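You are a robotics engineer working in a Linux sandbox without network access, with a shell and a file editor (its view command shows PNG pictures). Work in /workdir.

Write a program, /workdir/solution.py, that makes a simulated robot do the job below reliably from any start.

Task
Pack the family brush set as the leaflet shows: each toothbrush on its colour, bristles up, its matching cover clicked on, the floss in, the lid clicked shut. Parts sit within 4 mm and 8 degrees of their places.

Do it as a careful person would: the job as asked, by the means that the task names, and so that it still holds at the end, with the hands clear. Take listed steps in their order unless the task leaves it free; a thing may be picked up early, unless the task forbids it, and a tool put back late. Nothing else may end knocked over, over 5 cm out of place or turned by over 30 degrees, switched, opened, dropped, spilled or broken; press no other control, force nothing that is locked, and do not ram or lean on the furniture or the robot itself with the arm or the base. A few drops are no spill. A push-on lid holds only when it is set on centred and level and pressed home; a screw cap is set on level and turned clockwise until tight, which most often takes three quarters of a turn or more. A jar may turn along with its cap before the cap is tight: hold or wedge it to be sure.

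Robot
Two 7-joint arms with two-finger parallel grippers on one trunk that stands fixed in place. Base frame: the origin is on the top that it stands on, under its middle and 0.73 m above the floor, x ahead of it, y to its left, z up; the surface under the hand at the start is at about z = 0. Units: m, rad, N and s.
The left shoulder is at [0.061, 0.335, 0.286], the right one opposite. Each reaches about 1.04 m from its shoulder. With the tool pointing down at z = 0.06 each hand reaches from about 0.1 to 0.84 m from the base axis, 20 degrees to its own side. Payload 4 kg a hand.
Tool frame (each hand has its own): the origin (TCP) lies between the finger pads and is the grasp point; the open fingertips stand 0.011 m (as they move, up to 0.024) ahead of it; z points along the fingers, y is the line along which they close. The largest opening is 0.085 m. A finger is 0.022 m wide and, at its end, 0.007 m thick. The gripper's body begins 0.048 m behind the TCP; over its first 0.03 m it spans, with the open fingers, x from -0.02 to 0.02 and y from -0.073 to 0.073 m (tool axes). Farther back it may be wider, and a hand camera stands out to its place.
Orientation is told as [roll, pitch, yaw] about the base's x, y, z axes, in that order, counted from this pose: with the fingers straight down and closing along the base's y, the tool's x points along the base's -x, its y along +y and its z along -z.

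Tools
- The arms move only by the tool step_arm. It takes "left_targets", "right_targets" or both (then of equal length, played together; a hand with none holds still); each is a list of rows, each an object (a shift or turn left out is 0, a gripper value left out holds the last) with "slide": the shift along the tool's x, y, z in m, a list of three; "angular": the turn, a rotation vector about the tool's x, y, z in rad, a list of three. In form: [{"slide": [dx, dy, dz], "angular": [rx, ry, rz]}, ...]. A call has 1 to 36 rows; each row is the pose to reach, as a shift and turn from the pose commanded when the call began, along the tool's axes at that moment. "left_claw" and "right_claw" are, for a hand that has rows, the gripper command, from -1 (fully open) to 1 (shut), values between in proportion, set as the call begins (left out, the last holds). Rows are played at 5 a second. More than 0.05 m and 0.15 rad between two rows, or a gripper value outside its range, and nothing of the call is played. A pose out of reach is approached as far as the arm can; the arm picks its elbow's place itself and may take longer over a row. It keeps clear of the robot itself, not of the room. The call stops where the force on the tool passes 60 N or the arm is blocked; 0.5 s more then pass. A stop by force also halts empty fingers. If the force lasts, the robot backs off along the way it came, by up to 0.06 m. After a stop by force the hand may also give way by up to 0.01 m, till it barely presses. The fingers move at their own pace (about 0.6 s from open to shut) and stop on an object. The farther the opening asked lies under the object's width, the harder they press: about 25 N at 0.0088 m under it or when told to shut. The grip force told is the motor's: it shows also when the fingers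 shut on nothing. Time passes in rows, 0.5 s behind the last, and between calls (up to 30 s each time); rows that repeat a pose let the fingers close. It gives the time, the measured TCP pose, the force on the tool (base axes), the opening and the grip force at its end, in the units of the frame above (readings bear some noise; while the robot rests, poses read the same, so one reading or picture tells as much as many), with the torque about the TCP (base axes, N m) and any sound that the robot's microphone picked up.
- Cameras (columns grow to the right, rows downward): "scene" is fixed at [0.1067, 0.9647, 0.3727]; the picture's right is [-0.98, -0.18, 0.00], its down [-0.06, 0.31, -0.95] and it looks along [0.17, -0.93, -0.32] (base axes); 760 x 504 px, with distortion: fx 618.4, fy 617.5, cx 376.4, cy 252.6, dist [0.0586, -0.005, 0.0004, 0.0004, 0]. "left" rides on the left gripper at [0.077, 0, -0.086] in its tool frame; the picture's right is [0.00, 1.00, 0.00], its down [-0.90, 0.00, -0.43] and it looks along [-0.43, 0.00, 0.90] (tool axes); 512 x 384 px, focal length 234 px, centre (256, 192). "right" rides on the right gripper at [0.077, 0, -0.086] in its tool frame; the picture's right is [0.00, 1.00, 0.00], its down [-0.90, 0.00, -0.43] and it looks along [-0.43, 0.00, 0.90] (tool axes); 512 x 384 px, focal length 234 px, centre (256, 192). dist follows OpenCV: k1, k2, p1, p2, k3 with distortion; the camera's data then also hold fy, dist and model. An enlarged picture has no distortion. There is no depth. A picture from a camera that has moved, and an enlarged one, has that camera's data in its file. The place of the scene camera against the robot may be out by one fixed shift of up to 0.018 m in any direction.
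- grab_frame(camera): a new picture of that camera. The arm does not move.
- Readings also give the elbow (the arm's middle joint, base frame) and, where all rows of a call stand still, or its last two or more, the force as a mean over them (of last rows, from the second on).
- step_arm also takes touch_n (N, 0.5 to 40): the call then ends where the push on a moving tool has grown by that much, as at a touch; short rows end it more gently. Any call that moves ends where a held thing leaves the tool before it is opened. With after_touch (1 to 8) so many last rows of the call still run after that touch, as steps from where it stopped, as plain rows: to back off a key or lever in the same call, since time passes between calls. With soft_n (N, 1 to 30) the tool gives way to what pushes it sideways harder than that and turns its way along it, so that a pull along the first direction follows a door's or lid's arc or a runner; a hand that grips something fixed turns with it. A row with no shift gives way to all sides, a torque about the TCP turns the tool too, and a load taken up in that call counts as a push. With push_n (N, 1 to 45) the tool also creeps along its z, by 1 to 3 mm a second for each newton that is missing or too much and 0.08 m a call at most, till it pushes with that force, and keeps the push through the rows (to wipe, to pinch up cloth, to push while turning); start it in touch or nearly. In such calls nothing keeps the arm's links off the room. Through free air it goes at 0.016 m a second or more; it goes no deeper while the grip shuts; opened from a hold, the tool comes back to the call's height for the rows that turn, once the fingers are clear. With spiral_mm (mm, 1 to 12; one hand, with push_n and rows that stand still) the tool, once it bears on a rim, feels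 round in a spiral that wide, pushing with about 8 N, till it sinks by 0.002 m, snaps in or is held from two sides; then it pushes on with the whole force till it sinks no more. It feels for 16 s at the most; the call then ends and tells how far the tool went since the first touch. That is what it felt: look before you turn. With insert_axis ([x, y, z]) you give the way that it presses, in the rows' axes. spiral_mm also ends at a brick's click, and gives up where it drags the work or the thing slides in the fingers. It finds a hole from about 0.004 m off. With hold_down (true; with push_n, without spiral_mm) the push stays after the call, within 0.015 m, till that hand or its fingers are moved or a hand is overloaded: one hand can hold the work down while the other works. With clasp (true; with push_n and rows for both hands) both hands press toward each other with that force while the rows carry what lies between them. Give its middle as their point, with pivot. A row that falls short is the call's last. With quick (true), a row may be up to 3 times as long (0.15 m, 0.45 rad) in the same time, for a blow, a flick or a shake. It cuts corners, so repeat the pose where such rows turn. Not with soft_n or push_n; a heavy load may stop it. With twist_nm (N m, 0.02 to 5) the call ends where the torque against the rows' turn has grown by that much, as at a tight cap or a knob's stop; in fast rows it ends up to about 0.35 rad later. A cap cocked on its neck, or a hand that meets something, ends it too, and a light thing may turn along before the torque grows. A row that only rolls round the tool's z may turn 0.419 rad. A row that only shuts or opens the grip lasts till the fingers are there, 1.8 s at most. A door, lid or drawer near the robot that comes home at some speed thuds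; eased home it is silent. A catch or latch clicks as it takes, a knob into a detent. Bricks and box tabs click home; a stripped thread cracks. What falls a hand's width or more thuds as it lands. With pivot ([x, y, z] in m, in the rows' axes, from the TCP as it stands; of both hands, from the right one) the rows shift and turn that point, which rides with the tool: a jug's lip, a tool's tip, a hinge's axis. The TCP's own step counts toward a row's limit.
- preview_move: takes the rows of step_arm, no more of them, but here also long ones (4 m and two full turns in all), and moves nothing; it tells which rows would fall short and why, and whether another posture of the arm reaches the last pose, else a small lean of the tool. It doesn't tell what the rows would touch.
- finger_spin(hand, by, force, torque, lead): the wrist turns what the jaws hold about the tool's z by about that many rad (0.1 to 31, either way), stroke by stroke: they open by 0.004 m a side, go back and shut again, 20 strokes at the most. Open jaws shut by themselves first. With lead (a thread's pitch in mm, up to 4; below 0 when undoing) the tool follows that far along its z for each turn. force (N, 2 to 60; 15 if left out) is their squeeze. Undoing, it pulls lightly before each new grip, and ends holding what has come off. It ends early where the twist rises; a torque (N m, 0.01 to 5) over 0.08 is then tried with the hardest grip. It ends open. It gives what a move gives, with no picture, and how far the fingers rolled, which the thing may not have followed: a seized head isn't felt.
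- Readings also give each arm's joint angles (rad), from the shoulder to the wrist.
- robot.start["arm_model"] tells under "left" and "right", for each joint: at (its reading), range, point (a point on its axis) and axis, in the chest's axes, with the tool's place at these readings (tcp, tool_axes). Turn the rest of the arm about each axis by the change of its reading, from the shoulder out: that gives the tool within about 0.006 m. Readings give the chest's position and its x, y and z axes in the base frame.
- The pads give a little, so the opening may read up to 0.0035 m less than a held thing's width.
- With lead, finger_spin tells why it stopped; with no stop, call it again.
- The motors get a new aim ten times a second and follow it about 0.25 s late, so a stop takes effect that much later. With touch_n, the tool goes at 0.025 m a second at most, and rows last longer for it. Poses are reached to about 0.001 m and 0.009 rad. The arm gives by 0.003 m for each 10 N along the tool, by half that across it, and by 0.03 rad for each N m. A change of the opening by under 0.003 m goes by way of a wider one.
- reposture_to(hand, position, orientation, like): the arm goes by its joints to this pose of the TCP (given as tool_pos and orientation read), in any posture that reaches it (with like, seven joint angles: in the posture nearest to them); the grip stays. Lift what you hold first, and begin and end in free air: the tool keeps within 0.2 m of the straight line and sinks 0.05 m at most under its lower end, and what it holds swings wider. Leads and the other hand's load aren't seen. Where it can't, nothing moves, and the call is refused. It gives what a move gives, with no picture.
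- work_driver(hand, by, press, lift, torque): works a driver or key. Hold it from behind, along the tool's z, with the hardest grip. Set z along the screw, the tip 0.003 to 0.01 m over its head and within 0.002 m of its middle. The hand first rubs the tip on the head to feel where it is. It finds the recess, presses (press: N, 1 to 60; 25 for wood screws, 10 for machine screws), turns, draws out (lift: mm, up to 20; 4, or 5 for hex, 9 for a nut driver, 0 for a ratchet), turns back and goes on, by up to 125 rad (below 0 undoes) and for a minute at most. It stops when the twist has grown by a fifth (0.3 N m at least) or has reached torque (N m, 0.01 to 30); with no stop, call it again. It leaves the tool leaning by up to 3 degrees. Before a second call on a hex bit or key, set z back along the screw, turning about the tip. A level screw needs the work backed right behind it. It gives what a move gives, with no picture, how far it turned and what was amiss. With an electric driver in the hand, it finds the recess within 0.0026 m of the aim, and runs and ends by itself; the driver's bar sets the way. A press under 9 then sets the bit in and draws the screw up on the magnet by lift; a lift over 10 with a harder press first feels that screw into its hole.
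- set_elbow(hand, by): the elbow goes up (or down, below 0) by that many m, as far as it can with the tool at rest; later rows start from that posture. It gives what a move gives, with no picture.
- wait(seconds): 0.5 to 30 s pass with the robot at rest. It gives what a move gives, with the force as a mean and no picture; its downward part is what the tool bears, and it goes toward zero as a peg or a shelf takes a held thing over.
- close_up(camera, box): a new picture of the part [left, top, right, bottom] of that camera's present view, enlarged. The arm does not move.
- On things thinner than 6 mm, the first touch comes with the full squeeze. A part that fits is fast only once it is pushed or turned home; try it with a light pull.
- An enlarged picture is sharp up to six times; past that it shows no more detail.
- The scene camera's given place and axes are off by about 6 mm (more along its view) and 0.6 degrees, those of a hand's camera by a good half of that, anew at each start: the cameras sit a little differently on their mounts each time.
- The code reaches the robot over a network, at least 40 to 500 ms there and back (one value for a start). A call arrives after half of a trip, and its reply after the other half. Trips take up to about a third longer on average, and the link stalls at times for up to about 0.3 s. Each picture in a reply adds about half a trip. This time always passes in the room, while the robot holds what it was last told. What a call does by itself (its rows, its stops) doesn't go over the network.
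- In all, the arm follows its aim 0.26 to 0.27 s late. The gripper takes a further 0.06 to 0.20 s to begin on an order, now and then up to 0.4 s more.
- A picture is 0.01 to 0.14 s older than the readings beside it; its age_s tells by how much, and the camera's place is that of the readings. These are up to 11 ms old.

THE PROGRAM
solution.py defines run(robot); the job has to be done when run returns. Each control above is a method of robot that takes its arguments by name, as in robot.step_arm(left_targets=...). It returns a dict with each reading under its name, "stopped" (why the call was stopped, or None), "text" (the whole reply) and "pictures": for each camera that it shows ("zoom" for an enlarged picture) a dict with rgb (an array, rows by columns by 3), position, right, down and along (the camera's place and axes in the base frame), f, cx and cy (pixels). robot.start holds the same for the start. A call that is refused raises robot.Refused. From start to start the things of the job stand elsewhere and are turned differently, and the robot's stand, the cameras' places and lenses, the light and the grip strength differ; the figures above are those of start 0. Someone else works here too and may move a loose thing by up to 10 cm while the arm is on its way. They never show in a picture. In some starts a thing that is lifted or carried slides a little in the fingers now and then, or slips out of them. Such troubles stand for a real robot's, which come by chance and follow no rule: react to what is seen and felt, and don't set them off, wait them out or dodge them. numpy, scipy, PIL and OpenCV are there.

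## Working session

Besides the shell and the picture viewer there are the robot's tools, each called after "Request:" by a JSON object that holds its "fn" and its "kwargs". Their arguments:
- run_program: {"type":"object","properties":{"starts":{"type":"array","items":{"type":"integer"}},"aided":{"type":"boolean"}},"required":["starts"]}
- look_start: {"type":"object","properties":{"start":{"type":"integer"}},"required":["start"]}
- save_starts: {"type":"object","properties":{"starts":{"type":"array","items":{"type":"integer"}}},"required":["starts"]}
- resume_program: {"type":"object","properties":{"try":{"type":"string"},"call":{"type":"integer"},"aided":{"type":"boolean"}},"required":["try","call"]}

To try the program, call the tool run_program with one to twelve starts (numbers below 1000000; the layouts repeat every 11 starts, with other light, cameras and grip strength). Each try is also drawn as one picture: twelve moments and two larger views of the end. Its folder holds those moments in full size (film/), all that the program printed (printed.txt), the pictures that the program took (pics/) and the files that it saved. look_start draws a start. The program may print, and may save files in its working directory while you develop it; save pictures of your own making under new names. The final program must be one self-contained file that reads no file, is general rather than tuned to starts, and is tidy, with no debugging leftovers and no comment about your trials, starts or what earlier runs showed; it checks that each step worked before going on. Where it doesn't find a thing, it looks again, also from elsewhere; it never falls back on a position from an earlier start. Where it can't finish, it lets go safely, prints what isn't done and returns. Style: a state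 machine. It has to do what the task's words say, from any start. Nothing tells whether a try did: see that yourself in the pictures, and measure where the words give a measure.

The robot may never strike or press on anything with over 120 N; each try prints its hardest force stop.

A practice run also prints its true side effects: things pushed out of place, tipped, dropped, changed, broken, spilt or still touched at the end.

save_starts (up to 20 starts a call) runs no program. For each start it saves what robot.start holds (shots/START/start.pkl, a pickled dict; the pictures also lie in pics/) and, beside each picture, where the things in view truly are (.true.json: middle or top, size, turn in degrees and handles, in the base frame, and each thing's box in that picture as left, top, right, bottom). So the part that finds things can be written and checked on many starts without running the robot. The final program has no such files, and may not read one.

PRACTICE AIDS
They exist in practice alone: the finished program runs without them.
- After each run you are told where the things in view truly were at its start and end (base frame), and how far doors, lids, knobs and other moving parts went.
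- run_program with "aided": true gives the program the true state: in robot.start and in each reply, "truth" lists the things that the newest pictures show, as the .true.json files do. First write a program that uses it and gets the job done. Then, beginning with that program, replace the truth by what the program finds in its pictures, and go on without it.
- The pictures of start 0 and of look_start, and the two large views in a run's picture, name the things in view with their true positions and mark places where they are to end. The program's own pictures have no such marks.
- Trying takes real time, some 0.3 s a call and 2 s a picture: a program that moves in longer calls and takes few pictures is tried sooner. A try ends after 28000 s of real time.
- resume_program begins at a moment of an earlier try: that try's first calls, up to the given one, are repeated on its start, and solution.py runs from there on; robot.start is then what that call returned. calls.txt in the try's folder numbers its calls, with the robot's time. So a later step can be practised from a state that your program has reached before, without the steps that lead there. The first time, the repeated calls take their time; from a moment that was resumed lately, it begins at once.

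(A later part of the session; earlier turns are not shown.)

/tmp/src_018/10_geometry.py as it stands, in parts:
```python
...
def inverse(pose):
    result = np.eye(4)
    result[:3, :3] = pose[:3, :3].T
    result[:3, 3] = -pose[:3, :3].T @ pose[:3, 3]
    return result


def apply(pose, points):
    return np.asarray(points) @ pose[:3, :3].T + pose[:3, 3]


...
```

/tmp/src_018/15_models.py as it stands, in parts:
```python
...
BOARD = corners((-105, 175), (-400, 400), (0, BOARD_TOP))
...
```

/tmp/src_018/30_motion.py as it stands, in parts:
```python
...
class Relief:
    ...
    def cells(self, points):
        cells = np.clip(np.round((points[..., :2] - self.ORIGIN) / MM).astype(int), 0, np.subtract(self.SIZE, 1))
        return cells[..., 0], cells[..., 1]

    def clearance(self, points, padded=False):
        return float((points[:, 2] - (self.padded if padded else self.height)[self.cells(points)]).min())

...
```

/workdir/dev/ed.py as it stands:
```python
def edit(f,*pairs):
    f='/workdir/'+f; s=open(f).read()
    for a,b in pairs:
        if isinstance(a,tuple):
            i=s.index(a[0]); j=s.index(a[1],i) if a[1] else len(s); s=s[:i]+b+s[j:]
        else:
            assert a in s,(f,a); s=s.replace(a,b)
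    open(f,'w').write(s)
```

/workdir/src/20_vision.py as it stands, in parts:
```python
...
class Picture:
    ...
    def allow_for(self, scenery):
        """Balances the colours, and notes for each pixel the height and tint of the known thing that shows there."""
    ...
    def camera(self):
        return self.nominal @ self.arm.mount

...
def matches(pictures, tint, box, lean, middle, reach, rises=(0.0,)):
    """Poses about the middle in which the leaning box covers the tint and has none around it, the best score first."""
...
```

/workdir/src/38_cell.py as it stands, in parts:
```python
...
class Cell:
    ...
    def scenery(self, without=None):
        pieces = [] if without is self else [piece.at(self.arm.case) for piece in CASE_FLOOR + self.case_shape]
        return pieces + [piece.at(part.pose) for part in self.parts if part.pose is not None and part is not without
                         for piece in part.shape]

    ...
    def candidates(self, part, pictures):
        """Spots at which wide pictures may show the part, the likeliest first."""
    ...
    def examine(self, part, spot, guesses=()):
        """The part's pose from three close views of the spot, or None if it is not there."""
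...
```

```bash
cd /workdir; cat src/38_cell.py src/39_plan.py
```

```text
# ---------------------------------------------------------------------------------- the work cell: going and looking

SAFE_HEIGHT = 0.32
POSTS = ((96, 150), (56, 600))      # widths and heights; higher up, the arms keep clear of the robot by themselves
OPEN_MIDDLE = np.array([0.36, 0.0, 0.0])
GOOD_FIT, FAIR_FIT = 0.7, 0.55     # a fair fit will do where it agrees with what was expected
SEAT_DISTANCE, SEAT_ANGLE = 0.0032, np.radians(6)
SWEEPS = ([(0.33, y, np.pi) for y in (0.45, 0.15, -0.15, -0.45)],
          [(0.24, y, np.copysign(2.2, y)) for y in (-0.5, -0.2, 0.0, 0.25, 0.55)])
PART_VIEWS = ((0.045, 0.0), (-0.035, 0.065), (-0.035, -0.065))
CASE_VIEWS = ((-0.1, 0.0), (-0.04, 0.08), (-0.04, -0.08))


class Cell:
    """What is known of the table, and the two arms, of which one is out at a time."""

    def __init__(self, robot):
        self.link = Link(robot)
        self.arms = [Arm(self.link, "left"), Arm(self.link, "right")]
        self.arm = None
        self.case_shape, self.parts, self.leaflet = [], [], None

    def relief(self, without=None):
        solids = [oval(around(0, width), around(0, width), height) + (*foot[:2], 0) for width, height in POSTS
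                  for foot in (np.zeros(3), *(arm.shoulder for arm in self.arms))]
        if self.leaflet is None:
            return Relief(solids, np.float32(LEAFLET_HEIGHT))
        fixed = FIXTURES + [piece.points for piece in self.case_shape]
        solids += [apply(self.arm.case, points) for points in fixed]
        solids += [apply(part.pose, points) for part in self.parts if part.pose is not None and part is not without
                   for points in part.kind.solids]
        return Relief(solids, self.leaflet)

    def scenery(self, without=None):
        pieces = [] if without is self else [piece.at(self.arm.case) for piece in CASE_FLOOR + self.case_shape]
        return pieces + [piece.at(part.pose) for part in self.parts if part.pose is not None and part is not without
                         for piece in part.shape]

    def parking_pose(self, arm):
        spot = (0.2, np.copysign(0.635, arm.shoulder[1]), SAFE_HEIGHT)
        return tool_pose(spot, np.pi + arm.bearing(tool_pose(spot, 0)))

    def unwind(self, arm):
        """Parks the arm by way of its joints, which also gives it back its usual posture."""
        with contextlib.suppress(Setback):
            arm.move(raised(arm.pose, max(SAFE_HEIGHT - arm.pose[2, 3], 0)))
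        goal = self.parking_pose(arm)
        self.link.call("reposture_to", hand=arm.name, position=goal[:3, 3].tolist(),
                       orientation=[0.0, 0.0, float(heading(goal @ DOWN))], like=list(map(float, arm.posture(goal))))

    def park(self, arm):
        try:
            self.travel(arm, self.parking_pose(arm), WIDE_OPEN)
        except Setback:
            self.unwind(arm)

    def use(self, arm):
        for other in self.arms:
            if other is not arm and self.arm in (other, None):
                self.park(other)
        self.arm = arm

    def travel(self, arm, goal, opening=None, load=None):
        """Goes to the goal by the lowest free way; the load is the held part's points in the tool's frame."""
        if arm.askew:
            self.link.call("set_elbow", hand=arm.name, by=0.2)
        if arm.askew and load is None:
            self.unwind(arm)
        relief, here = self.relief(), arm.pose
        widest = max(arm.opening, opening or 0)
        lowest = max(min(here[2, 3], goal[2, 3]), 0.085 if load is None else 0)
        for height in np.arange(lowest, 0.4, 0.015):
            start, end = (raised(pose, max(height - pose[2, 3], 0)) for pose in (here, goal))
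            hub = (0.3, (here[1, 3] + goal[1, 3]) / 2, height)
            for middle in ([], [placed(here, hub), placed(goal, hub)]):
                rows = arm.way([start, *middle, end, goal], 0.04 if load is None else 0.025)
                between = [row for row in rows if not any(np.allclose(row[:2], pose[:2]) for pose in (here, goal))]
                if all(relief.passes(row, widest, load) for row in between) and arm.reaches(rows):
                    return arm.follow(rows, opening)
        raise Setback(f"the {arm.name} arm has no free way")

    def sweep(self, number):
        """Wide pictures of the whole table."""
        pictures = []
        for x, y, yaw in SWEEPS[number % len(SWEEPS)]:
            self.use(self.arms[y <= 0])
            self.travel(self.arm, tool_pose((x, y, SAFE_HEIGHT), yaw, 0.15), WIDE_OPEN)
            pictures.append(self.arm.picture())
        return pictures

    def viewpoints(self, target, height, offsets, arms, yaws):
        """The arm and the poses, all turned alike, that put a camera above the target by these offsets."""
        relief = self.relief()
        for aside in (0.0, 0.05, 0.1):
            above, options = target + aside * unit(OPEN_MIDDLE - target * (1, 1, 0)), []
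            for arm, yaw, pitch in itertools.product(arms, yaws, (0.17, 0.0, 0.35)):
                ahead = height * np.tan(pitch - 0.17)
                tools = [tool_pose(above + apply(turn(yaw * Z), (x + ahead, y, height)), yaw, pitch)
                         @ shift(*-CAMERA_ON_TOOL[:3, 3]) for x, y in offsets]
                cost = (max(map(arm.strain, tools)) + 0.2 * abs(arm.twist(tools[0]) - arm.twist(arm.pose))
                        + 2 * abs(pitch - 0.17) + 1.5 * (arm is not self.arm)
                        + 10 * max((target - above) @ tools[0][:3, 0], 0))
                if np.isfinite(cost):
                    options.append((cost, arm, tools))
            for _, arm, tools in sorted(options, key=lambda option: option[0]):
                if all(relief.passes(raised(tool, -0.01), WIDE_OPEN) for tool in tools):
                    self.use(arm)
                    if arm.reaches(arm.way([raised(tools[0], 0.05), *tools])):
                        return arm, sorted(tools, key=lambda tool: gap(arm.pose, tool)[0])
        return None, []

    def views(self, target, height, offsets, subject=None, without=None, arms=None, yaws=None):
        """Takes a picture from each viewpoint in turn."""
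        yaws = np.radians(np.arange(0, 360, 20)) if yaws is None else yaws
        arm, tools = self.viewpoints(target, height, offsets, arms or self.arms, yaws)
        for tool in tools:
            self.travel(arm, tool, WIDE_OPEN)
            yield arm.picture(self.scenery(without), subject)

    def calibrate(self, arm):
        """Finds how the arm's camera sits on its mount, and the case as that camera sees it."""
        patches = corners((-50, 85), (-105, 62), (FLOOR,))
        middle, subject = apply(arm.case, patches.mean(0)), apply(arm.case, patches)
        facing = np.pi + arm.bearing(tool_pose(middle, 0))
        pictures = []
        for swivel, height, offsets in ((-1.9, 0.25, [(0, 0.11), (0, -0.11)]), (0, 0.19, [(0, 0)]),
                                        (1.9, 0.22, [(0, 0.1), (0, -0.1)])):
            yaws = facing + swivel + np.array([-0.3, 0, 0.3])
            pictures += self.views(middle, height, offsets, subject, self, [arm], yaws)
        for pitch in (-0.25, 0.6):
            tool = tool_pose(middle, facing + 1.2, pitch) @ inverse(CAMERA_ON_TOOL @ shift(0, 0.06, 0.24))
            if np.isfinite(arm.strain(tool)) and self.relief().passes(tool, WIDE_OPEN) and arm.reaches(arm.way([tool])):
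                self.travel(arm, tool)
                pictures.append(arm.picture(self.scenery(self), subject))
        if len(pictures) < 3:
            raise Setback(f"the {arm.name} camera has too few views of the case")
        mount, case, share = calibrate(pictures, self.case_shape, arm.case)
        if share < 0.8:
            raise Setback(f"the {arm.name} camera's pictures of the case do not agree")
        arm.mount, arm.case = mount, case
        arm.gains = white_balance(pictures, case)

    def candidates(self, part, pictures):
        """Spots at which wide pictures may show the part, the likeliest first."""
        kind, relief, board, found = part.kind, self.relief(), BOARD[:, :2], []
        for picture in pictures:
            picture.allow_for(self.scenery(part))
            foot = np.r_[picture.camera[:2, 3], kind.height]
            for score, pose in matches([picture], part.tint, kind.patch, kind.leans[0], foot, 0.4):
                spot = apply(inverse(self.arm.case), pose[:3, 3])[:2]
                astray = np.linalg.norm(spot - np.clip(spot, board.min(0), board.max(0)))
                if astray < 0.19 and relief.clearance(pose[None, :3, 3]) > -0.04:
                    found.append((astray + 0.5 * np.linalg.norm(pose[:3, 3] - foot) - score, pose[:3, 3]))
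        return [spot for _, spot in sorted(found, key=lambda pair: pair[0])]

    def examine(self, part, spot, guesses=()):
        """The part's pose from three close views of the spot, or None if it is not there."""
        spot, length = np.r_[spot[:2], part.kind.height], np.ptp(part.kind.patch[:, 0])
        reach = 0.6 * length + 0.025
        subject = spot + oval(around(0, 2 * reach / MM), around(0, 2 * reach / MM), 0)
        pictures = list(self.views(spot, 0.15 + 0.6 * length, PART_VIEWS, subject, part))
        if not pictures or not (found := part.locate(pictures, spot, reach, guesses)):
            return None
        expected = any(np.less(gap(found.pose, guess), (SEAT_DISTANCE, SEAT_ANGLE)).all() for guess in guesses)
        return found.pose if found.share > (FAIR_FIT if expected else GOOD_FIT) else None

    def seat(self, part, arm):
        """Where the part belongs; for a cover, that goes by where its brush lies."""
        if part.brush and part.brush.pose is not None:
            height = (arm.case @ part.brush.seat)[2, 3]
            return levelled(placed(part.brush.pose, (*part.brush.pose[:2, 3], height))) @ COVER_ON_BRUSH
        return arm.case @ part.seat

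    def offset(self, part):
        """The part's pose in the frame of its seat."""
        return min((inverse(seat) @ part.pose for seat in part.ways_round(self.seat(part, self.arm))),
                   key=lambda offset: abs(heading(offset)))

    def note(self, part, pose):
        """Notes where the part has been seen, and whether that counts as packed."""
        part.pose = pose
        distance, angle = gap(np.eye(4), self.offset(part))
        part.packed = distance < SEAT_DISTANCE and angle < SEAT_ANGLE and part.clicked == part.kind.clicks

    def needs_only_a_push(self, part):
        offset = self.offset(part)
        over_seat = np.linalg.norm(offset[:2, 3]) < SEAT_DISTANCE and abs(heading(offset)) < SEAT_ANGLE
        return part.clicked or over_seat and tilt(offset) < 0.8 and not part.pressed

    def join_covers(self):
        for cover in [part for part in self.parts if part.brush and part.clicked]:
            cover.brush.put_on(cover)
            self.parts.remove(cover)


# ---------------------------------------------------------------------------------------------------- planning

HOVER, RELEASE = 0.04, 0.004
MOST_LEAN = np.radians(70)
SLANTS = np.radians((0, 15, -15, 28, -28))


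@dataclass
class Plan:
    """Which arm takes a part with which grip and opening, and in which pose it lets it go."""
    cost: float
    arm: Arm
    grip: Grip
    opening: float
    target: np.ndarray = None
    seats: bool = False


def cheapest_first(plans):
    return sorted((plan for plan in plans if plan and np.isfinite(plan.cost)), key=lambda plan: plan.cost)


class Planner:
    """Finds ways to bring a part to its seat: directly, or by setting it down in between to turn it or to change hands."""

    def __init__(self, cell, part):
        self.cell, self.part, self.relief = cell, part, cell.relief(part)

    def plans(self):
        pose = self.part.pose
        yield from self.direct(pose)
        upright = self.rests([np.zeros(3)])
        yield from self.detours(pose, upright, self.direct)
        if self.part.kind.turning:
            on_edge = self.rests([np.pi / 2 * X, -np.pi / 2 * X])
            yield from self.detours(pose, on_edge, lambda rest: self.detours(rest, upright, self.direct))

    def presses(self):
        """Plans that bring the shut fingertips down on the part in its seat."""
        for grasp in self.grasps(self.part.pose, self.part.kind.presses):
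            yield replace(grasp, opening=0.0, target=self.part.pose)

    def grasps(self, pose, grips):
        plans = []
        for grip in grips:
            tool = pose @ grip.tool
            lean, way_in = np.arccos(np.clip(-tool[2, 2], -1, 1)), [tool @ shift(z=-back) for back in (0, HOVER / 2, HOVER)]
            for spare, cost in ((0.016, 0.0), (0.01, 0.3), (0.005, 1.0)) if lean < MOST_LEAN else ():
                if all(self.relief.fits(step, grip.width, grip.width + spare) for step in way_in):
                    plans += [Plan(grip.cost + cost + lean ** 2 + max(map(arm.strain, way_in[::2]))
                                   + 0.3 * (arm is not self.cell.arm), arm, grip, grip.width + spare)
                              for arm in self.cell.arms]
                    break
        return cheapest_first(plans)

    def ending(self, grasp, target, cost=0.0, seats=False):
        """The grasp as a plan that ends with the part in the target pose, if the hand has room there."""
        tool = target @ grasp.grip.tool
        lean = np.arccos(np.clip(-tool[2, 2], -1, 1))
        for drop in (0.0,) if seats else (0.0, 0.003):
            if lean < MOST_LEAN and self.relief.fits(raised(tool, drop), grasp.grip.width, grasp.grip.width + RELEASE / 2):
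                cost += grasp.cost + lean ** 2 + 200 * drop + grasp.arm.strain(tool)
                return replace(grasp, cost=cost, target=raised(target, drop), seats=seats)
        return None

    def direct(self, pose):
        yield from cheapest_first(self.ending(grasp, seat, seats=True) for grasp in self.grasps(pose, self.part.kind.grips)
                                  for seat in self.part.ways_round(self.cell.seat(self.part, grasp.arm)))

    def resting(self, pose):
        """The pose, moved up or down until the part stands on the board."""
        board = self.cell.arm.case[2, 3] + BOARD_TOP * MM
        return raised(pose, board - apply(pose, self.part.kind.solids[0])[:, 2].min())

    def rests(self, attitudes):
        """Poses on free spots of the board, those nearest to the open middle of the table first."""
        kind, case, rests = self.part.kind, self.cell.arm.case, []
        box = kind.solids[0]
        footprint = lattice(*zip(box.min(0) - 0.015, box.max(0) + 0.015), 0.007)
        spots = apply(case, lattice((-0.065, 0.135), (-0.36, 0.36), (0, 0), 0.04))
        for spot in sorted(spots, key=lambda spot: np.linalg.norm((spot - OPEN_MIDDLE) * (2, 1, 0))):
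            for yaw, attitude in itertools.product(np.radians(np.arange(0, 360, 30)), attitudes):
                pose = self.resting(shift(*spot) @ turn(yaw * Z) @ turn(attitude))
                heights = self.relief.height[self.relief.cells(apply(pose, footprint))]
                if np.abs(heights - case[2, 3] - BOARD_TOP * MM).max() < MM:
                    rests.append(pose)
            if len(rests) >= 72 * len(attitudes):
                break
        return rests

    def set_downs(self, grasps, rest):
        """Plans that leave the part at rest there; one that can be turned over may be let go aslant and settles."""
        for grasp, slant in itertools.product(grasps, SLANTS if self.part.kind.turning else (0.0,)):
            target = self.resting(rest @ turn(slant * grasp.grip.tool[:3, 1])) if slant else rest
            yield self.ending(grasp, target, 4 * slant ** 2 + 0.5 * abs(slant))

    def detours(self, pose, rests, onward):
        """Plans that set the part down in one of the poses of rest from which there is a way onward."""
        grasps, options = self.grasps(pose, self.part.kind.grips + self.part.kind.turning), []
        for rest in rests:
            upward = [grasp for grasp in grasps if (rest @ grasp.grip.tool)[2, 2] < -np.cos(MOST_LEAN + SLANTS.max())]
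            options += [(plan, rest) for plan in cheapest_first(self.set_downs(upward[:30], rest))[:1]]
        options.sort(key=lambda option: option[0].cost)
        for first in range(0, len(options), 8):
            rated = [(plan, next(onward(rest), None)) for plan, rest in options[first:first + 8]]
            yield from cheapest_first(replace(plan, cost=plan.cost + then.cost) for plan, then in rated if then)
```

```bash
cd /workdir; cat src/40_job.py; cat dev/hooks.py
```

```text
# ------------------------------------------------------------------------------------------------------ the job

MOST_ATTEMPTS, MOST_SETBACKS = 8, 40
WIDTH_TOLERANCE = 0.0025
TOUCH = 4.0


class State(enum.Enum):
    SURVEY = "find the case and the leaflet"
    CALIBRATE = "calibrate the hands' cameras on the case"
    CHOOSE = "choose what to do next"
    SEARCH = "find a part and measure how it lies"
    PICK = "take it"
    SET_ASIDE = "set it down, to take it anew"
    SEAT = "put it in its place and press it home"
    PRESS = "press it home where it lies"
    VERIFY = "check the case and all that is in it"
    RECOVER = "let go and get clear after a setback"
    FINISH = "park the arms and report"
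    DONE = "done"


class Job:
    """The state machine: each state is a method that checks its own result and returns the next state."""

    def __init__(self, robot):
        self.cell = Cell(robot)
        self.overview, self.sweeps, self.setbacks = [], itertools.count(), 0
        self.part = self.plan = self.source = None
        self.held = None        # the part's pose in the tool's frame, while it is in the hand
        self.calibrated, self.verified = set(), True

    def run(self):
        state = State.SURVEY
        while state is not State.DONE:
            try:
                state = getattr(self, state.name.lower())()
            except Setback as setback:
                print(f"Could not {state.value}{f' ({self.part.name})' if self.part else ''}: {setback}")
                self.setbacks += 1
                state = State.RECOVER if self.setbacks < MOST_SETBACKS else State.FINISH

    def survey(self):
        cell, number = self.cell, next(self.sweeps)
        if number > 5 and not cell.parts:
            return State.FINISH
        self.overview = cell.sweep(number)
        score, case, colours = max(map(find_case, self.overview), key=lambda found: found[0])
        if score < 0.35:
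            raise Setback("the case is not in sight")
        for arm in cell.arms:
            arm.case = case
        cell.case_shape, cell.leaflet = case_shape(colours), find_leaflet(self.overview, case)
        cell.parts = cell.parts if self.calibrated else packing_list(colours)
        self.calibrated = set()
        return State.CALIBRATE

    def calibrate(self):
        cell = self.cell
        for arm in sorted(cell.arms, key=lambda arm: arm is not cell.arm):
            cell.calibrate(arm)
            self.calibrated.add(arm)
        cell.leaflet = find_leaflet(self.overview, cell.arm.case)
        return State.CHOOSE

    def choose(self):
        """Every part is located before any is moved, so that the hands can keep clear of them all."""
        if len(self.calibrated) < len(self.cell.arms):
            return State.SURVEY
        if not self.verified:
            return State.VERIFY
        unpacked = [part for part in self.cell.parts if not part.packed]
        if not unpacked or unpacked[0].attempts >= MOST_ATTEMPTS:
            return State.FINISH
        unseen = [part for part in unpacked if part.pose is None and (part is unpacked[0] or not part.missing)]
        self.part = self.part if self.part in unseen else (unseen + unpacked)[0]
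        if unseen:
            return State.SEARCH
        return State.PRESS if self.cell.needs_only_a_push(self.part) else State.PICK

    def wide_looks(self, part):
        """Ever wider looks for the part: the pictures at hand, a view from over where it was, new sweeps of the table."""
        if part.hint is None:
            yield self.overview
        else:
            yield list(self.cell.views(part.hint[:3, 3] * (1, 1, 0), 0.3, PART_VIEWS[1:]))
        for _ in SWEEPS:
            self.overview = self.cell.sweep(next(self.sweeps))
            yield self.overview

    def search(self):
        cell, part, tried = self.cell, self.part, []
        pose = None if part.hint is None else cell.examine(part, part.hint[:3, 3], [part.hint])
        looks = self.wide_looks(part)
        while pose is None and (pictures := next(looks, None)) is not None:
            for spot in cell.candidates(part, pictures)[:4]:
                if pose is None and all(np.linalg.norm(spot - other) > 0.02 for other in tried):
                    tried.append(spot)
                    pose = cell.examine(part, spot)
        part.missing = pose is None
        if part.missing:
            part.attempts += 3
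            raise Setback("it is nowhere to be seen")
        cell.note(part, pose)
        return State.CHOOSE

    def make_plan(self, plans):
        """The first of the plans that the arm's own preview agrees with."""
        refused = set()
        for plan in itertools.islice(plans, 300):
            arm, start, end = plan.arm, self.part.pose @ plan.grip.tool, plan.target @ plan.grip.tool
            if (arm, plan.grip) not in refused:
                self.cell.use(arm)
                way_in = [raised(start, 0.1), start @ shift(z=-HOVER), start, raised(start, 0.03)]
                if not arm.reaches(arm.way(way_in)):
                    refused.add((arm, plan.grip))
                elif arm.reaches(arm.way([*way_in, raised(end, 0.03), end])):
                    return plan
        self.part.lose(self.part.pose)
        raise Setback("no grip reaches it")

    def pick(self):
        cell, part = self.cell, self.part
        part.attempts += 1
        plan = self.plan = self.make_plan(Planner(cell, part).plans())
        arm, pose = plan.arm, part.pose
        cell.travel(arm, pose @ plan.grip.tool @ shift(z=-HOVER), plan.opening)
        part.lose(pose)
        picture = arm.picture(cell.scenery(), apply(pose, part.outline * 1.3))
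        seen = fit([picture], part.shape, pose, SLIDING, axes=shift(*pose[:3, 3]))
        if seen.share < 0.6 or gap(seen.pose, pose)[0] > 0.005:
            raise Setback("it is no longer where it was")
        tool = seen.pose @ plan.grip.tool
        for back in (0.028, 0.02):
            arm.move(tool @ shift(z=-back))
        if arm.feel(tool, 2 * TOUCH, 0.003):
            raise Setback("the fingers met something")
        arm.set_fingers(0.0)
        if abs(arm.opening - plan.grip.width) > WIDTH_TOLERANCE:
            raise Setback(f"the fingers closed to {arm.opening / MM:.1f} mm")
        error = inverse(arm.pose) @ tool
        self.held = placed(turn(rotation_vector(error) * Y), error[:3, 3] * (1, 0, 1)) @ inverse(plan.grip.tool)
        self.source, part.pressed = seen.pose, False
        arm.move(raised(arm.pose, 0.016), stride=0.005)
        return State.SEAT if plan.seats else State.SET_ASIDE

    def carry(self, pose):
        """Brings the held part to the pose, and checks that it is still in the hand."""
        arm = self.plan.arm
        self.cell.travel(arm, pose @ inverse(self.held), load=apply(self.held, self.part.kind.points))
        if abs(arm.opening - self.plan.grip.width) > WIDTH_TOLERANCE:
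            raise Setback("it has slipped")

    def let_go(self):
        """Opens the fingers a little and draws them back."""
        arm = self.cell.arm
        if self.held is not None:
            self.part.lose(arm.pose @ self.held)
            self.held = None
        arm.set_fingers(min(arm.opening + RELEASE, WIDE_OPEN))
        if arm.pose[2, 3] < 0.12:
            arm.move(arm.pose @ shift(z=-0.025), stride=0.006)

    def set_aside(self):
        arm, target = self.plan.arm, self.plan.target
        if target is self.source:
            self.source = None
        self.carry(raised(target, 0.02))
        if arm.feel(target @ inverse(self.held), TOUCH, 0.002):
            arm.ease()
        self.let_go()
        return State.CHOOSE

    def look_in_hand(self):
        """Measures how the part sits in the fingers."""
        arm, part = self.plan.arm, self.part
        picture = arm.picture(self.cell.scenery(), apply(arm.pose @ self.held, part.outline * 1.3))
        pads, expected = picture.tool @ shift(z=self.held[2, 3]), picture.tool @ self.held
        seen = fit([picture], part.shape, expected, HELD, NARROW_SEARCH, pads)
        slid = max((fit([picture], part.shape, pads @ turn(pitch * Y) @ inverse(pads) @ expected, SLID, axes=pads)
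                    for pitch in (0, -0.15, 0.15)), key=lambda each: each.merit)
        if slid.share > seen.share + 0.06 or gap(seen.pose, expected)[0] > 0.0015:
            seen = slid
        if seen.share < 0.6:
            raise Setback("it cannot be made out in the hand")
        self.held = inverse(picture.tool) @ seen.pose

    def look_at_brush(self):
        """Measures where the brush lies that the held cover goes on."""
        arm, brush = self.plan.arm, self.part.brush
        pose = self.cell.seat(self.part, arm) @ inverse(COVER_ON_BRUSH)
        in_hand = [piece.at(arm.pose @ self.held) for piece in self.part.shape]
        picture = arm.picture(self.cell.scenery(brush) + in_hand, apply(pose, corners((-100, -20), (-20, 20), (0,))))
        seen = fit([picture], brush.shape, pose, SLIDING * (1, 1, 1, 1, 1, 0.01), NARROW_SEARCH)
        if seen.share < 0.6:
            self.verified = False
            raise Setback("its brush is not where it was")
        brush.pose = seen.pose

    def seat(self):
        cell, part, arm, kind = self.cell, self.part, self.plan.arm, self.part.kind
        back = -0.025 * (self.plan.target @ self.plan.grip.tool)[:3, 0] * (1, 1, 0) * (kind is COVER)
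        self.carry(shift(*back + 0.03 * Z) @ self.plan.target)
        if kind is COVER:
            self.look_at_brush()
        self.look_in_hand()
        seat = min(part.ways_round(cell.seat(part, arm)), key=lambda pose: gap(pose, self.plan.target)[1])
        goal = seat @ inverse(self.held)
        if not cell.relief().fits(goal, self.plan.grip.width - 0.002, spare=0):
            raise Setback("it has slid too far in the fingers")
        arm.move(raised(goal, 0.028), raised(goal, kind.entry + 0.008), stride=0.01)
        for height in (0.005, 0.002):
            arm.move(raised(goal, kind.entry + height))
        self.source = None
        self.push_home(goal)
        if part.clicked and part.brush:
            # The brush lies loosely in its lane and now goes with the cover, so both can be centred.
            arm.steer((arm.case @ part.seat)[:3, 3] - arm.pose[:3, :3] @ self.held[:3, 3])
            part.brush.pose = arm.case @ part.brush.seat
        self.let_go()
        part.pose = part.hint
        return State.VERIFY

    def push_home(self, tool):
        """Lowers the tool to about this pose, presses with the force that the part needs, and listens for its click."""
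        arm, part, link = self.plan.arm, self.part, self.cell.link
        clicks, self.verified = link.clicks, False
        try:
            arm.feel(raised(tool, 0.0005), TOUCH, 0.0015)
            arm.press(part.kind.force, tool[2, 3] - 0.004, clicks)
            arm.ease()
        finally:
            part.clicked |= part.kind.clicks and link.clicks > clicks

    def press(self):
        cell, part = self.cell, self.part
        part.attempts += 1
        part.pose, part.pressed = cell.seat(part, cell.arm), True
        plan = self.plan = self.make_plan(Planner(cell, part).presses())
        tool = cell.seat(part, plan.arm) @ plan.grip.tool
        cell.travel(plan.arm, raised(tool, HOVER), plan.opening)
        for height in (0.02, 0.014):
            plan.arm.move(raised(tool, height))
        self.push_home(tool)
        plan.arm.move(raised(tool, 0.025))
        return State.VERIFY

    def verify(self):
        """Checks the case and the parts in it from three sides; any part in doubt is then looked at closely."""
        cell, lid = self.cell, self.cell.parts[-1]
        self.verified = True
        cell.join_covers()
        if self.part is lid and lid.pose is not None:
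            lid.lose(lid.pose)
            return State.CHOOSE
        case = cell.arm.case
        subject = apply(case, corners((-92, 92), (-106, 106), (FLOOR, 35)))
        pictures = list(cell.views(subject.mean(0), 0.24, CASE_VIEWS, subject))
        seen = fit(pictures, cell.case_shape, cell.arm.case, SLIDING)
        if seen.share < 0.6 or gap(seen.pose, cell.arm.case)[0] > 0.0015:
            self.calibrated.discard(cell.arm)
            raise Setback("the case is not where it was")
        for part in cell.parts[::-1]:
            if part.packed or part is self.part and part.pose is not None:
                for picture in pictures:
                    picture.allow_for(cell.scenery(part))
                seen = best_fit(pictures, part.shape, [part.pose])
                cell.note(part, seen.pose)
                if seen.share < GOOD_FIT or not (part.packed or part.brush):
                    part.lose(seen.pose)
        return State.CHOOSE

    def recover(self):
        """A part that is still in the hand goes back to where it came from, or else is lowered where it is."""
        arm = self.cell.arm
        if self.held is not None:
            self.verified = self.verified and not self.plan.seats
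            if arm.opening > 0.004 and self.source is not None:
                self.plan, self.held = replace(self.plan, target=self.source), inverse(self.plan.grip.tool)
                return State.SET_ASIDE
            if arm.opening > 0.004:
                with contextlib.suppress(Setback):
                    arm.feel(raised(arm.pose, 0.02 - arm.pose[2, 3]), TOUCH, 0.002)
                    arm.ease()
        if arm is not None:
            with contextlib.suppress(Setback):
                self.let_go()
        return State.CHOOSE

    def finish(self):
        if self.held is not None:
            self.source = None
            self.recover()
        for arm in sorted(self.cell.arms, key=lambda arm: arm is not self.cell.arm):
            try:
                self.cell.park(arm)
            except Setback as setback:
                print(f"Could not park the {arm.name} arm: {setback}")
        missing = [part.name for part in self.cell.parts if not part.packed] if self.cell.parts else ["the whole set"]
        print(f"Not packed: {', '.join(missing)}." if missing else "The set is packed and the lid has clicked shut.")
        return State.DONE


def run(robot):
    Job(robot).run()


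# ---- development hooks
import pickle, time, traceback, sys
np.set_printoptions(linewidth=200,suppress=True,precision=1)
import builtins; _out=open('debug.txt','w')
def dbg(*a): builtins.print(*a,file=_out,flush=True)
def print(*a): dbg('!!',*a); builtins.print(*a)
LOG=[]; PICS=[]; T0=time.time()
def pp(P): return f"{P[:3,3]*1e3} yaw {np.degrees(heading(P)):.1f} tilt {np.degrees(tilt(P)):.1f}"
def pd(A,B):
    D=inverse(A)@B; return f"{D[:3,3]*1e3} rot {np.degrees(rotation_vector(D))}"
_call=Link.ask; NCALL=[0]; LINK=[None]; TRUTH={}; VERB=[False]
def call(self,control,**a):
    LINK[0]=self; NCALL[0]+=1
    try: r=_call(self,control,**a)
    except Setback as e: dbg('      REFUSED',e); raise
    if control=='preview_move' and 'fall short' in r['text']: dbg('      preview',NCALL[0],list(a),r['text'][r['text'].find('('):][:120].replace('\n',' '))
    for t in r.get('truth') or []: TRUTH[t['name']]=t
    if VERB[0] and control=='step_arm':
        n=JOB[0].cell.arm.name
        dbg('      step',NCALL[0],np.array(r[n+'_tool_pos'])*1e3,'F',np.array(r[n+'_wrist_force']),'w',round(r[n+'_grip_width']*1e3,1),(r['stopped'] or '')[:30],r.get('heard') or '')
    elif r.get('heard'): dbg('      heard',r['heard'],'t',r.get('clock'))
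    return r
Link.ask=call
_pl=Arm.play
def play(self,rows,opening=None,**o):
    a=self.pose
    try: return _pl(self,rows,opening,**o)
    except Setback as e:
        dbg('      SHORT',e,'from',pp(a),'to',pp(rows[-1]),'at',pp(self.pose),len(rows),'rows q',np.round(self.reading('joint angles'),2).tolist()); raise
Arm.play=play
def verbose(cls,name):
    f=getattr(cls,name)
    def g(self,*a,**k):
        old=VERB[0]; VERB[0]=True
        if name=='feel': dbg('      step',name,(a[0]@inverse(self.bias))[:3,3]*1e3)
        if name=='steer': dbg('      step',name,(a[0]-self.pose[:3,3]+self.told_pose[:3,3])*1e3)
        try: return f(self,*a,**k)
        finally: VERB[0]=old
    setattr(cls,name,g)
for _n in ('feel','press','ease','set_fingers','steer'): verbose(Arm,_n)
_pi=Picture.__init__
def pinit(self,shot,arm,scenery=()):
    self.no=len(PICS)
    PICS.append(dict(arm=arm.name,opening=arm.opening,mount=arm.mount,gains=arm.gains,scenery=[(p.points,p.tint) for p in scenery],truth=arm.link.reply.get('truth')))
    _pi(self,shot,arm,scenery)
Picture.__init__=pinit
def truth(name):
    name=name.replace('covered ',''); t=TRUTH.get({'floss':'floss dispenser','lid':'brush case lid'}.get(name,name.replace('brush','toothbrush').replace('cover','head cover')))
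    return f"TRUE {np.array(t['centre'])*1e3} yaw {t['yaw']} tilt {t['tilt']}" if t else ''
def owner(shape): return next((p.name for p in JOB[0].cell.parts if p.shape is shape),'case')
_bf=best_fit
def best_fit(pictures,shape,guesses,spread=FREE,flips=()):
    f=_bf(pictures,shape,guesses,spread,flips); n=owner(shape); who=sys._getframe(1).f_code.co_name.replace('locate','examine')
    part=next(p for p in JOB[0].cell.parts if p.name==n)
    rel=min((w for w in part.ways_round(JOB[0].cell.arm.case@part.seat)),key=lambda w:gap(w,f.pose)[1])
    where=('seat'+pd(rel,f.pose)) if gap(rel,f.pose)[0]<.015 else pp(f.pose)
    if who!='verify' or part is JOB[0].part or part is JOB[0].part.brush or f.share<.75 or gap(rel,f.pose)[0]>.002 or not np.isclose(f.pose[2,2],1): dbg(f'   {who} {n} pics {[p.no for p in pictures]} {where} share {f.share:.2f}/{f.sought}',truth(n))
    LOG.append(dict(what=who,pics=[p.no for p in pictures],name=n,guesses=guesses,pose=f.pose,share=f.share))
    return f
_fit=fit
def fit(pictures,shape,guess,spread=FREE,reaches=WIDE_SEARCH+NARROW_SEARCH,axes=None):
    f=_fit(pictures,shape,guess,spread,reaches,axes); fr=sys._getframe(1); who=fr.f_code.co_name
    if who=='<genexpr>': who=fr.f_back.f_code.co_name
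    if who in('pick','look_in_hand','look_at_brush','verify','recheck'):
        n=owner(shape); ref=pictures[0].tool@JOB[0].held if who=='look_in_hand' else guess
        if who!='look_in_hand' and (n!='case' or f.share<.8): dbg(f'   {who} {n} pics {[p.no for p in pictures]} {pd(ref,f.pose)} share {f.share:.2f}/{f.sought}',truth(n)+f' bias {pictures[0].arm.bias[:3,3]*1e3}' if who=='pick' else '')
        LOG.append(dict(what=who,pics=[p.no for p in pictures],name=n,guesses=[guess],axes=axes,spread=spread,pose=f.pose,share=f.share))
    return f
_cal=calibrate
def calibrate(pictures,shape,case):
    m,c,s=_cal(pictures,shape,case); dbg('  calibrated',pictures[0].arm.name,len(pictures),m[:3,3]*1e3,rotation_vector(m)*1e3,pp(c),round(s,3)); return m,c,s
JOB=[None]
def staged(name):
    f=getattr(Job,name)
    def g(self):
        JOB[0]=self
        if name!='choose': dbg(name.upper(),self.part.name if self.part else '',f"call {NCALL[0]} t {self.cell.link.reply['clock']:.0f}")
        return f(self)
    setattr(Job,name,g)
for _s in State:
    if hasattr(Job,_s.name.lower()): staged(_s.name.lower())
_mp=Job.make_plan
def make_plan(self,plans):
    t=time.time(); n=NCALL[0]; plan=_mp(self,plans); g=plan.grip.tool
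    dbg('   plan',plan.arm.name,f'cost {plan.cost:.1f} grip',g[:3,3]*1e3,'z',np.round(g[:3,2],2).tolist(),'x',np.round(g[:3,0],2).tolist(),f'w {plan.grip.width*1e3:.0f} open {plan.opening*1e3:.0f}','SEAT' if plan.seats else 'to '+pp(plan.target),f'({NCALL[0]-n} calls)'); return plan
Job.make_plan=make_plan
_lh=Job.look_in_hand
def look_in_hand(self):
    a=self.held
    try: _lh(self)
    finally: dbg('   in hand: chosen',pd(a,self.held),[f"{l['share']:.2f}" for l in LOG[-4:]],'slid',pd(self.plan.arm.pose@a,max(LOG[-3:],key=lambda l:l['share'])['pose']),'pic',len(PICS)-1,'est',pp(self.plan.arm.pose@self.held),truth(self.part.name))
Job.look_in_hand=look_in_hand
_uw=Cell.unwind
def unwind(self,arm):
    q=arm.reading('joint angles'); t=self.link.reply['clock']; _uw(self,arm); dbg('   unwind',arm.name,q,arm.reading('joint angles'),round(self.link.reply['clock']-t))
Cell.unwind=unwind
def save(cell):
    pickle.dump(dict(log=LOG,pics=PICS,mounts={a.name:a.mount for a in cell.arms},gains={a.name:a.gains for a in cell.arms},cases={a.name:a.case for a in cell.arms},
      leaflet=None if cell.leaflet is None else cell.leaflet[::4,::4]),open('log.pkl','wb'))
    dbg('calls',NCALL[0],'pics',len(PICS),'clock',cell.link.reply['clock'],'real',round(time.time()-T0))
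def run(robot):
    job=Job(robot)
    try: job.run()
    except Exception: dbg(traceback.format_exc()); raise
    finally: save(job.cell)
```

```bash
cd /workdir; cat /tmp/t2.py; cat dev/lib.py; cat dev/show.sh; ls runs | tail -30; nproc
```

```text
from lib import *
# ranking of candidates in the first sweep
n=int(sys.argv[1])
for st in map(int,sys.argv[2:]):
    r=Run(n,st); ps=[r.pic(k) for k in range(4)]
    cell=Cell.__new__(Cell); cell.parts=packing_list(COLOURS); cell.case_shape=case_shape(COLOURS)
    class A: pass
    cell.arms=[A(),A()]
    for a,s in zip(cell.arms,(1,-1)): a.shoulder=np.array([.061,.335*s,.286]); a.case=r.d['cases']['left']
    cell.arm=cell.arms[0]; cell.leaflet=cv2.resize(r.d['leaflet'],Relief.SIZE[::-1])
    out=[]; t0=time.time()
    for part in cell.parts:
        L=[l for l in r.log if l['what']=='examine' and l['name']==part.name and l['share']>.72]
        t=true_of(ps,part.name); c=np.array(t['centre']) if t else L[0]['pose'][:3,3]
        C=cell.candidates(part,ps); d=[np.linalg.norm((s-c)[:2]) for s in C]
        k=next((i for i,x in enumerate(d) if x<.035),None)
        out.append(f"{k}/{len(C)}:{d[k]*1e3:.0f}" if k is not None else f'NONE/{len(C)}')
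        if L: part.pose=L[0]['pose']
    print(st,' '.join(out),round(time.time()-t0))
import glob,json,pickle,time,sys
from PIL import Image
for _f in sorted(glob.glob('/workdir/src/[1-4]*.py')): exec(compile(open(_f).read(),_f,'exec'))
np.set_printoptions(linewidth=200,suppress=True,precision=2)
class FakeArm:
    def __init__(s,mount=None,opening=.085,name='x',gains=np.ones(3)): s.gains=gains; s.mount=np.eye(4) if mount is None else mount; s.opening=opening; s.name=name
def load(f):
    z=json.load(open(f.replace('.png','.json'))); z={k:(np.array(v) if isinstance(v,list) else v) for k,v in z.items()}
    z['rgb']=np.array(Image.open(f).convert('RGB')); return z
def mnt(m): return nudged(np.eye(4),np.array(m)*1e-3)
def pp(P): return f"{P[:3,3]*1e3} yaw {np.degrees(heading(P)):.1f} tilt {np.degrees(tilt(P)):.1f}"
def overlay(p,shape,pose,k=1,reach=1.5):
    im=cv2.resize(np.clip(p.rgb,0,255).astype(np.uint8),None,fx=k,fy=k,interpolation=cv2.INTER_CUBIC)
    m=cv2.resize((p.tops>=1).astype(np.uint8),None,fx=k,fy=k,interpolation=0)
    cv2.drawContours(im,cv2.findContours(m,cv2.RETR_LIST,1)[0],-1,(255,255,0),1)
    if shape is None: return im
    e=Edges(p,shape,pose,reach*MM); pts,n,t=p.outline(shape,pose,max(1.2*MM/e.pixel,3))
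    f=lambda q: tuple(np.round((q+.5)*k-.5).astype(int).tolist())
    for q in p.project(apply(pose,pts)): cv2.circle(im,f(q),1,(255,0,0),-1)
    for q,r in zip(p.project(apply(pose,e.points)),e.misses(pose)): cv2.circle(im,f(q),1,(0,255,255) if abs(r)<.7*MM else (255,255,0),-1)
    return im
def montage(ims,n,out='/tmp/m.png'):
    h=max(i.shape[0] for i in ims); w=max(i.shape[1] for i in ims)
    W=np.zeros((h*((len(ims)+n-1)//n),w*n,3),np.uint8)
    for k,i in enumerate(ims): W[h*(k//n):h*(k//n)+i.shape[0],w*(k%n):w*(k%n)+i.shape[1]]=i
    Image.fromarray(W).save(out)
class Run:
    def __init__(s,n,st=''):
        s.dir=glob.glob(f'/workdir/runs/{n:03d}_start{st if st!="" else "*"}')[0]; s.d=pickle.load(open(s.dir+'/log.pkl','rb'))
        s.files=[f for f in sorted(glob.glob(s.dir+'/pics/*.png'),key=lambda f:int(f.split('/')[-1].split('_')[0])) if '/000_' not in f]
        s.log=s.d['log']
    def pic(s,k,scenery=True):
        m=s.d['pics'][k]; mount=m['mount'] if not np.allclose(m['mount'],np.eye(4)) else s.d['mounts'][m['arm']]
        p=Picture(load(s.files[k]),FakeArm(mount,m['opening'],m['arm'],s.d['gains'][m['arm']]),[Piece(a,'ink' if b=='dark' else b) for a,b in m['scenery']] if scenery else ()); p.no=k; p.truth=m['truth']; return p
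PARTS={p.name:p for p in packing_list(COLOURS)}
PAINT=dict(orange=(255,128,0),green=(0,255,0),pink=(255,0,200),blue=(0,80,255),white=(255,255,255),maroon=(130,0,0),dark=(0,60,60),ink=(0,255,255))
def labels(p,tints=('maroon','white','orange','green','pink','blue')):
    im=(p.rgb.mean(2,keepdims=True)*np.ones(3)*.35).astype(np.uint8)
    for t in tints: im[p.likeness(t)>.5]=PAINT[t]
    return im
def part_of(name):
    P={p.name:p for p in packing_list(COLOURS)}
    if name.startswith('covered'):
        c=name.split()[1]; P[c+' brush'].put_on(P[c+' cover']); return P[c+' brush']
    return P[name]
def true_of(pics,name):
    name=name.replace('covered ',''); key={'floss':'floss dispenser','lid':'brush case lid'}.get(name,name.replace('brush','toothbrush').replace('cover','head cover'))
    for p in pics:
        for t in p.truth or []:
            if t['name']==key: return t
#!/bin/bash
# show.sh run start [from-regex] [lines]
sed -n "/${3:-^PICK}/,\$p" /workdir/runs/$(printf %03d $1)_start$2/debug.txt | grep -v "  step" | cut -c1-${W:-190} | head -${4:-200}
011_start0
012_start0
013_start0
014_start0
014_start1
014_start3
014_start7
015_start0
015_start1
015_start3
015_start7
016_start0
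016_start1
016_start3
016_start7
017_start0
017_start1
017_start3
017_start6
018_start0
018_start1
018_start10
018_start2
018_start3
018_start4
018_start5
018_start6
018_start7
018_start8
018_start9
2
```

```bash
cd /workdir; cat > /tmp/e1.py <<'EOF'
from ed import edit
edit('src/38_cell.py',
(('''    def candidates(self, part, pictures):''','''    def examine(self, part, spot, guesses=()):'''),
'''    def candidates(self, part, pictures):
        """Spots at which wide pictures may show the part, the likeliest first; the leaflet's print counts for little."""
        kind, relief, board, found = part.kind, self.relief(), BOARD[:, :2], []
        leaflet = cv2.dilate(self.leaflet, np.ones((31, 31), np.uint8))
        for picture in pictures:
            picture.allow_for(self.scenery(part))
            foot = np.r_[picture.camera[:2, 3], kind.height]
            for score, pose in matches([picture], part.tint, kind.patch, kind.leans[0], foot, 0.4):
                spot, on_board = pose[:3, 3], apply(inverse(self.arm.case), pose[:3, 3])[:2]
                astray = np.linalg.norm(on_board - np.clip(on_board, board.min(0), board.max(0)))
                doubt = astray + 0.5 * np.linalg.norm(spot - foot) + 0.25 * (leaflet[relief.cells(spot)] > 0.01)
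                if astray < 0.19 and relief.clearance(spot[None]) > -0.04:
                    found.append((doubt - score, spot))
        return [spot for _, spot in sorted(found, key=lambda pair: pair[0])]

'''))
edit('src/40_job.py',
('''            for spot in cell.candidates(part, pictures)[:4]:
                if pose is None and all(np.linalg.norm(spot - other) > 0.02 for other in tried):
                    tried.append(spot)
                    pose = cell.examine(part, spot)
''','''            untried = (spot for spot in cell.candidates(part, pictures)
                       if all(np.linalg.norm(spot - other) > 0.02 for other in tried))
            for spot in itertools.islice(untried, 4):
                tried.append(spot)
                if (pose := cell.examine(part, spot)) is not None:
                    break
'''))
EOF
./py /tmp/e1.py; grep -n "def candidates" -A20 src/38_cell.py | tail -8; ./py /tmp/t2.py 18 0 1 2 3 4 5 6 7 8 9 10
```

```text
156-        return [spot for _, spot in sorted(found, key=lambda pair: pair[0])]
157-
158-    def examine(self, part, spot, guesses=()):
159-        """The part's pose from three close views of the spot, or None if it is not there."""
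160-        spot, length = np.r_[spot[:2], part.kind.height], np.ptp(part.kind.patch[:, 0])
161-        reach = 0.6 * length + 0.025
162-        subject = spot + oval(around(0, 2 * reach / MM), around(0, 2 * reach / MM), 0)
163-        pictures = list(self.views(spot, 0.15 + 0.6 * length, PART_VIEWS, subject, part))
0 0/5:3 0/50:2 0/8:3 0/10:5 0/4:3 0/3:1 0/3:2 0/3:3 0/68:1 0/41:1 9
1 0/13:1 0/11:6 0/8:1 0/3:6 0/3:3 0/2:2 0/3:2 0/3:1 0/56:4 0/32:1 8
2 0/14:1 0/21:2 0/7:2 0/23:4 0/3:2 0/7:2 0/2:6 0/6:8 0/48:2 0/31:1 7
3 0/35:2 0/37:2 0/4:5 0/19:5 0/8:3 0/3:1 0/4:1 0/3:3 0/66:4 0/25:2 7
4 0/10:2 0/8:3 0/2:5 0/3:6 0/4:3 0/3:1 0/3:3 0/10:3 0/46:5 0/26:2 7
5 0/12:1 0/5:3 0/2:1 0/15:1 0/3:4 0/3:0 0/1:1 0/3:2 0/45:1 0/28:2 7
6 0/31:2 0/16:2 0/4:3 0/53:5 0/3:7 0/3:2 0/2:7 0/2:2 0/50:4 0/44:2 7
7 0/8:2 0/16:2 0/2:2 0/4:2 0/2:2 0/3:1 0/2:1 0/3:1 0/43:1 0/35:1 7
8 0/22:2 0/2:1 0/2:3 0/2:5 0/5:1 0/3:1 0/2:1 0/2:0 0/56:2 0/28:2 7
9 0/4:3 0/5:2 0/5:1 0/29:3 0/3:3 0/2:1 0/2:1 0/2:2 0/60:5 0/21:1 8
10 0/17:3 0/8:2 0/9:1 0/9:3 0/2:1 0/2:4 0/2:2 0/3:1 0/37:4 0/16:0 8
```

```bash
cd /workdir; ./build; rm -rf /tmp/src_019; cp -r src /tmp/src_019
```

```text
(no output)
```

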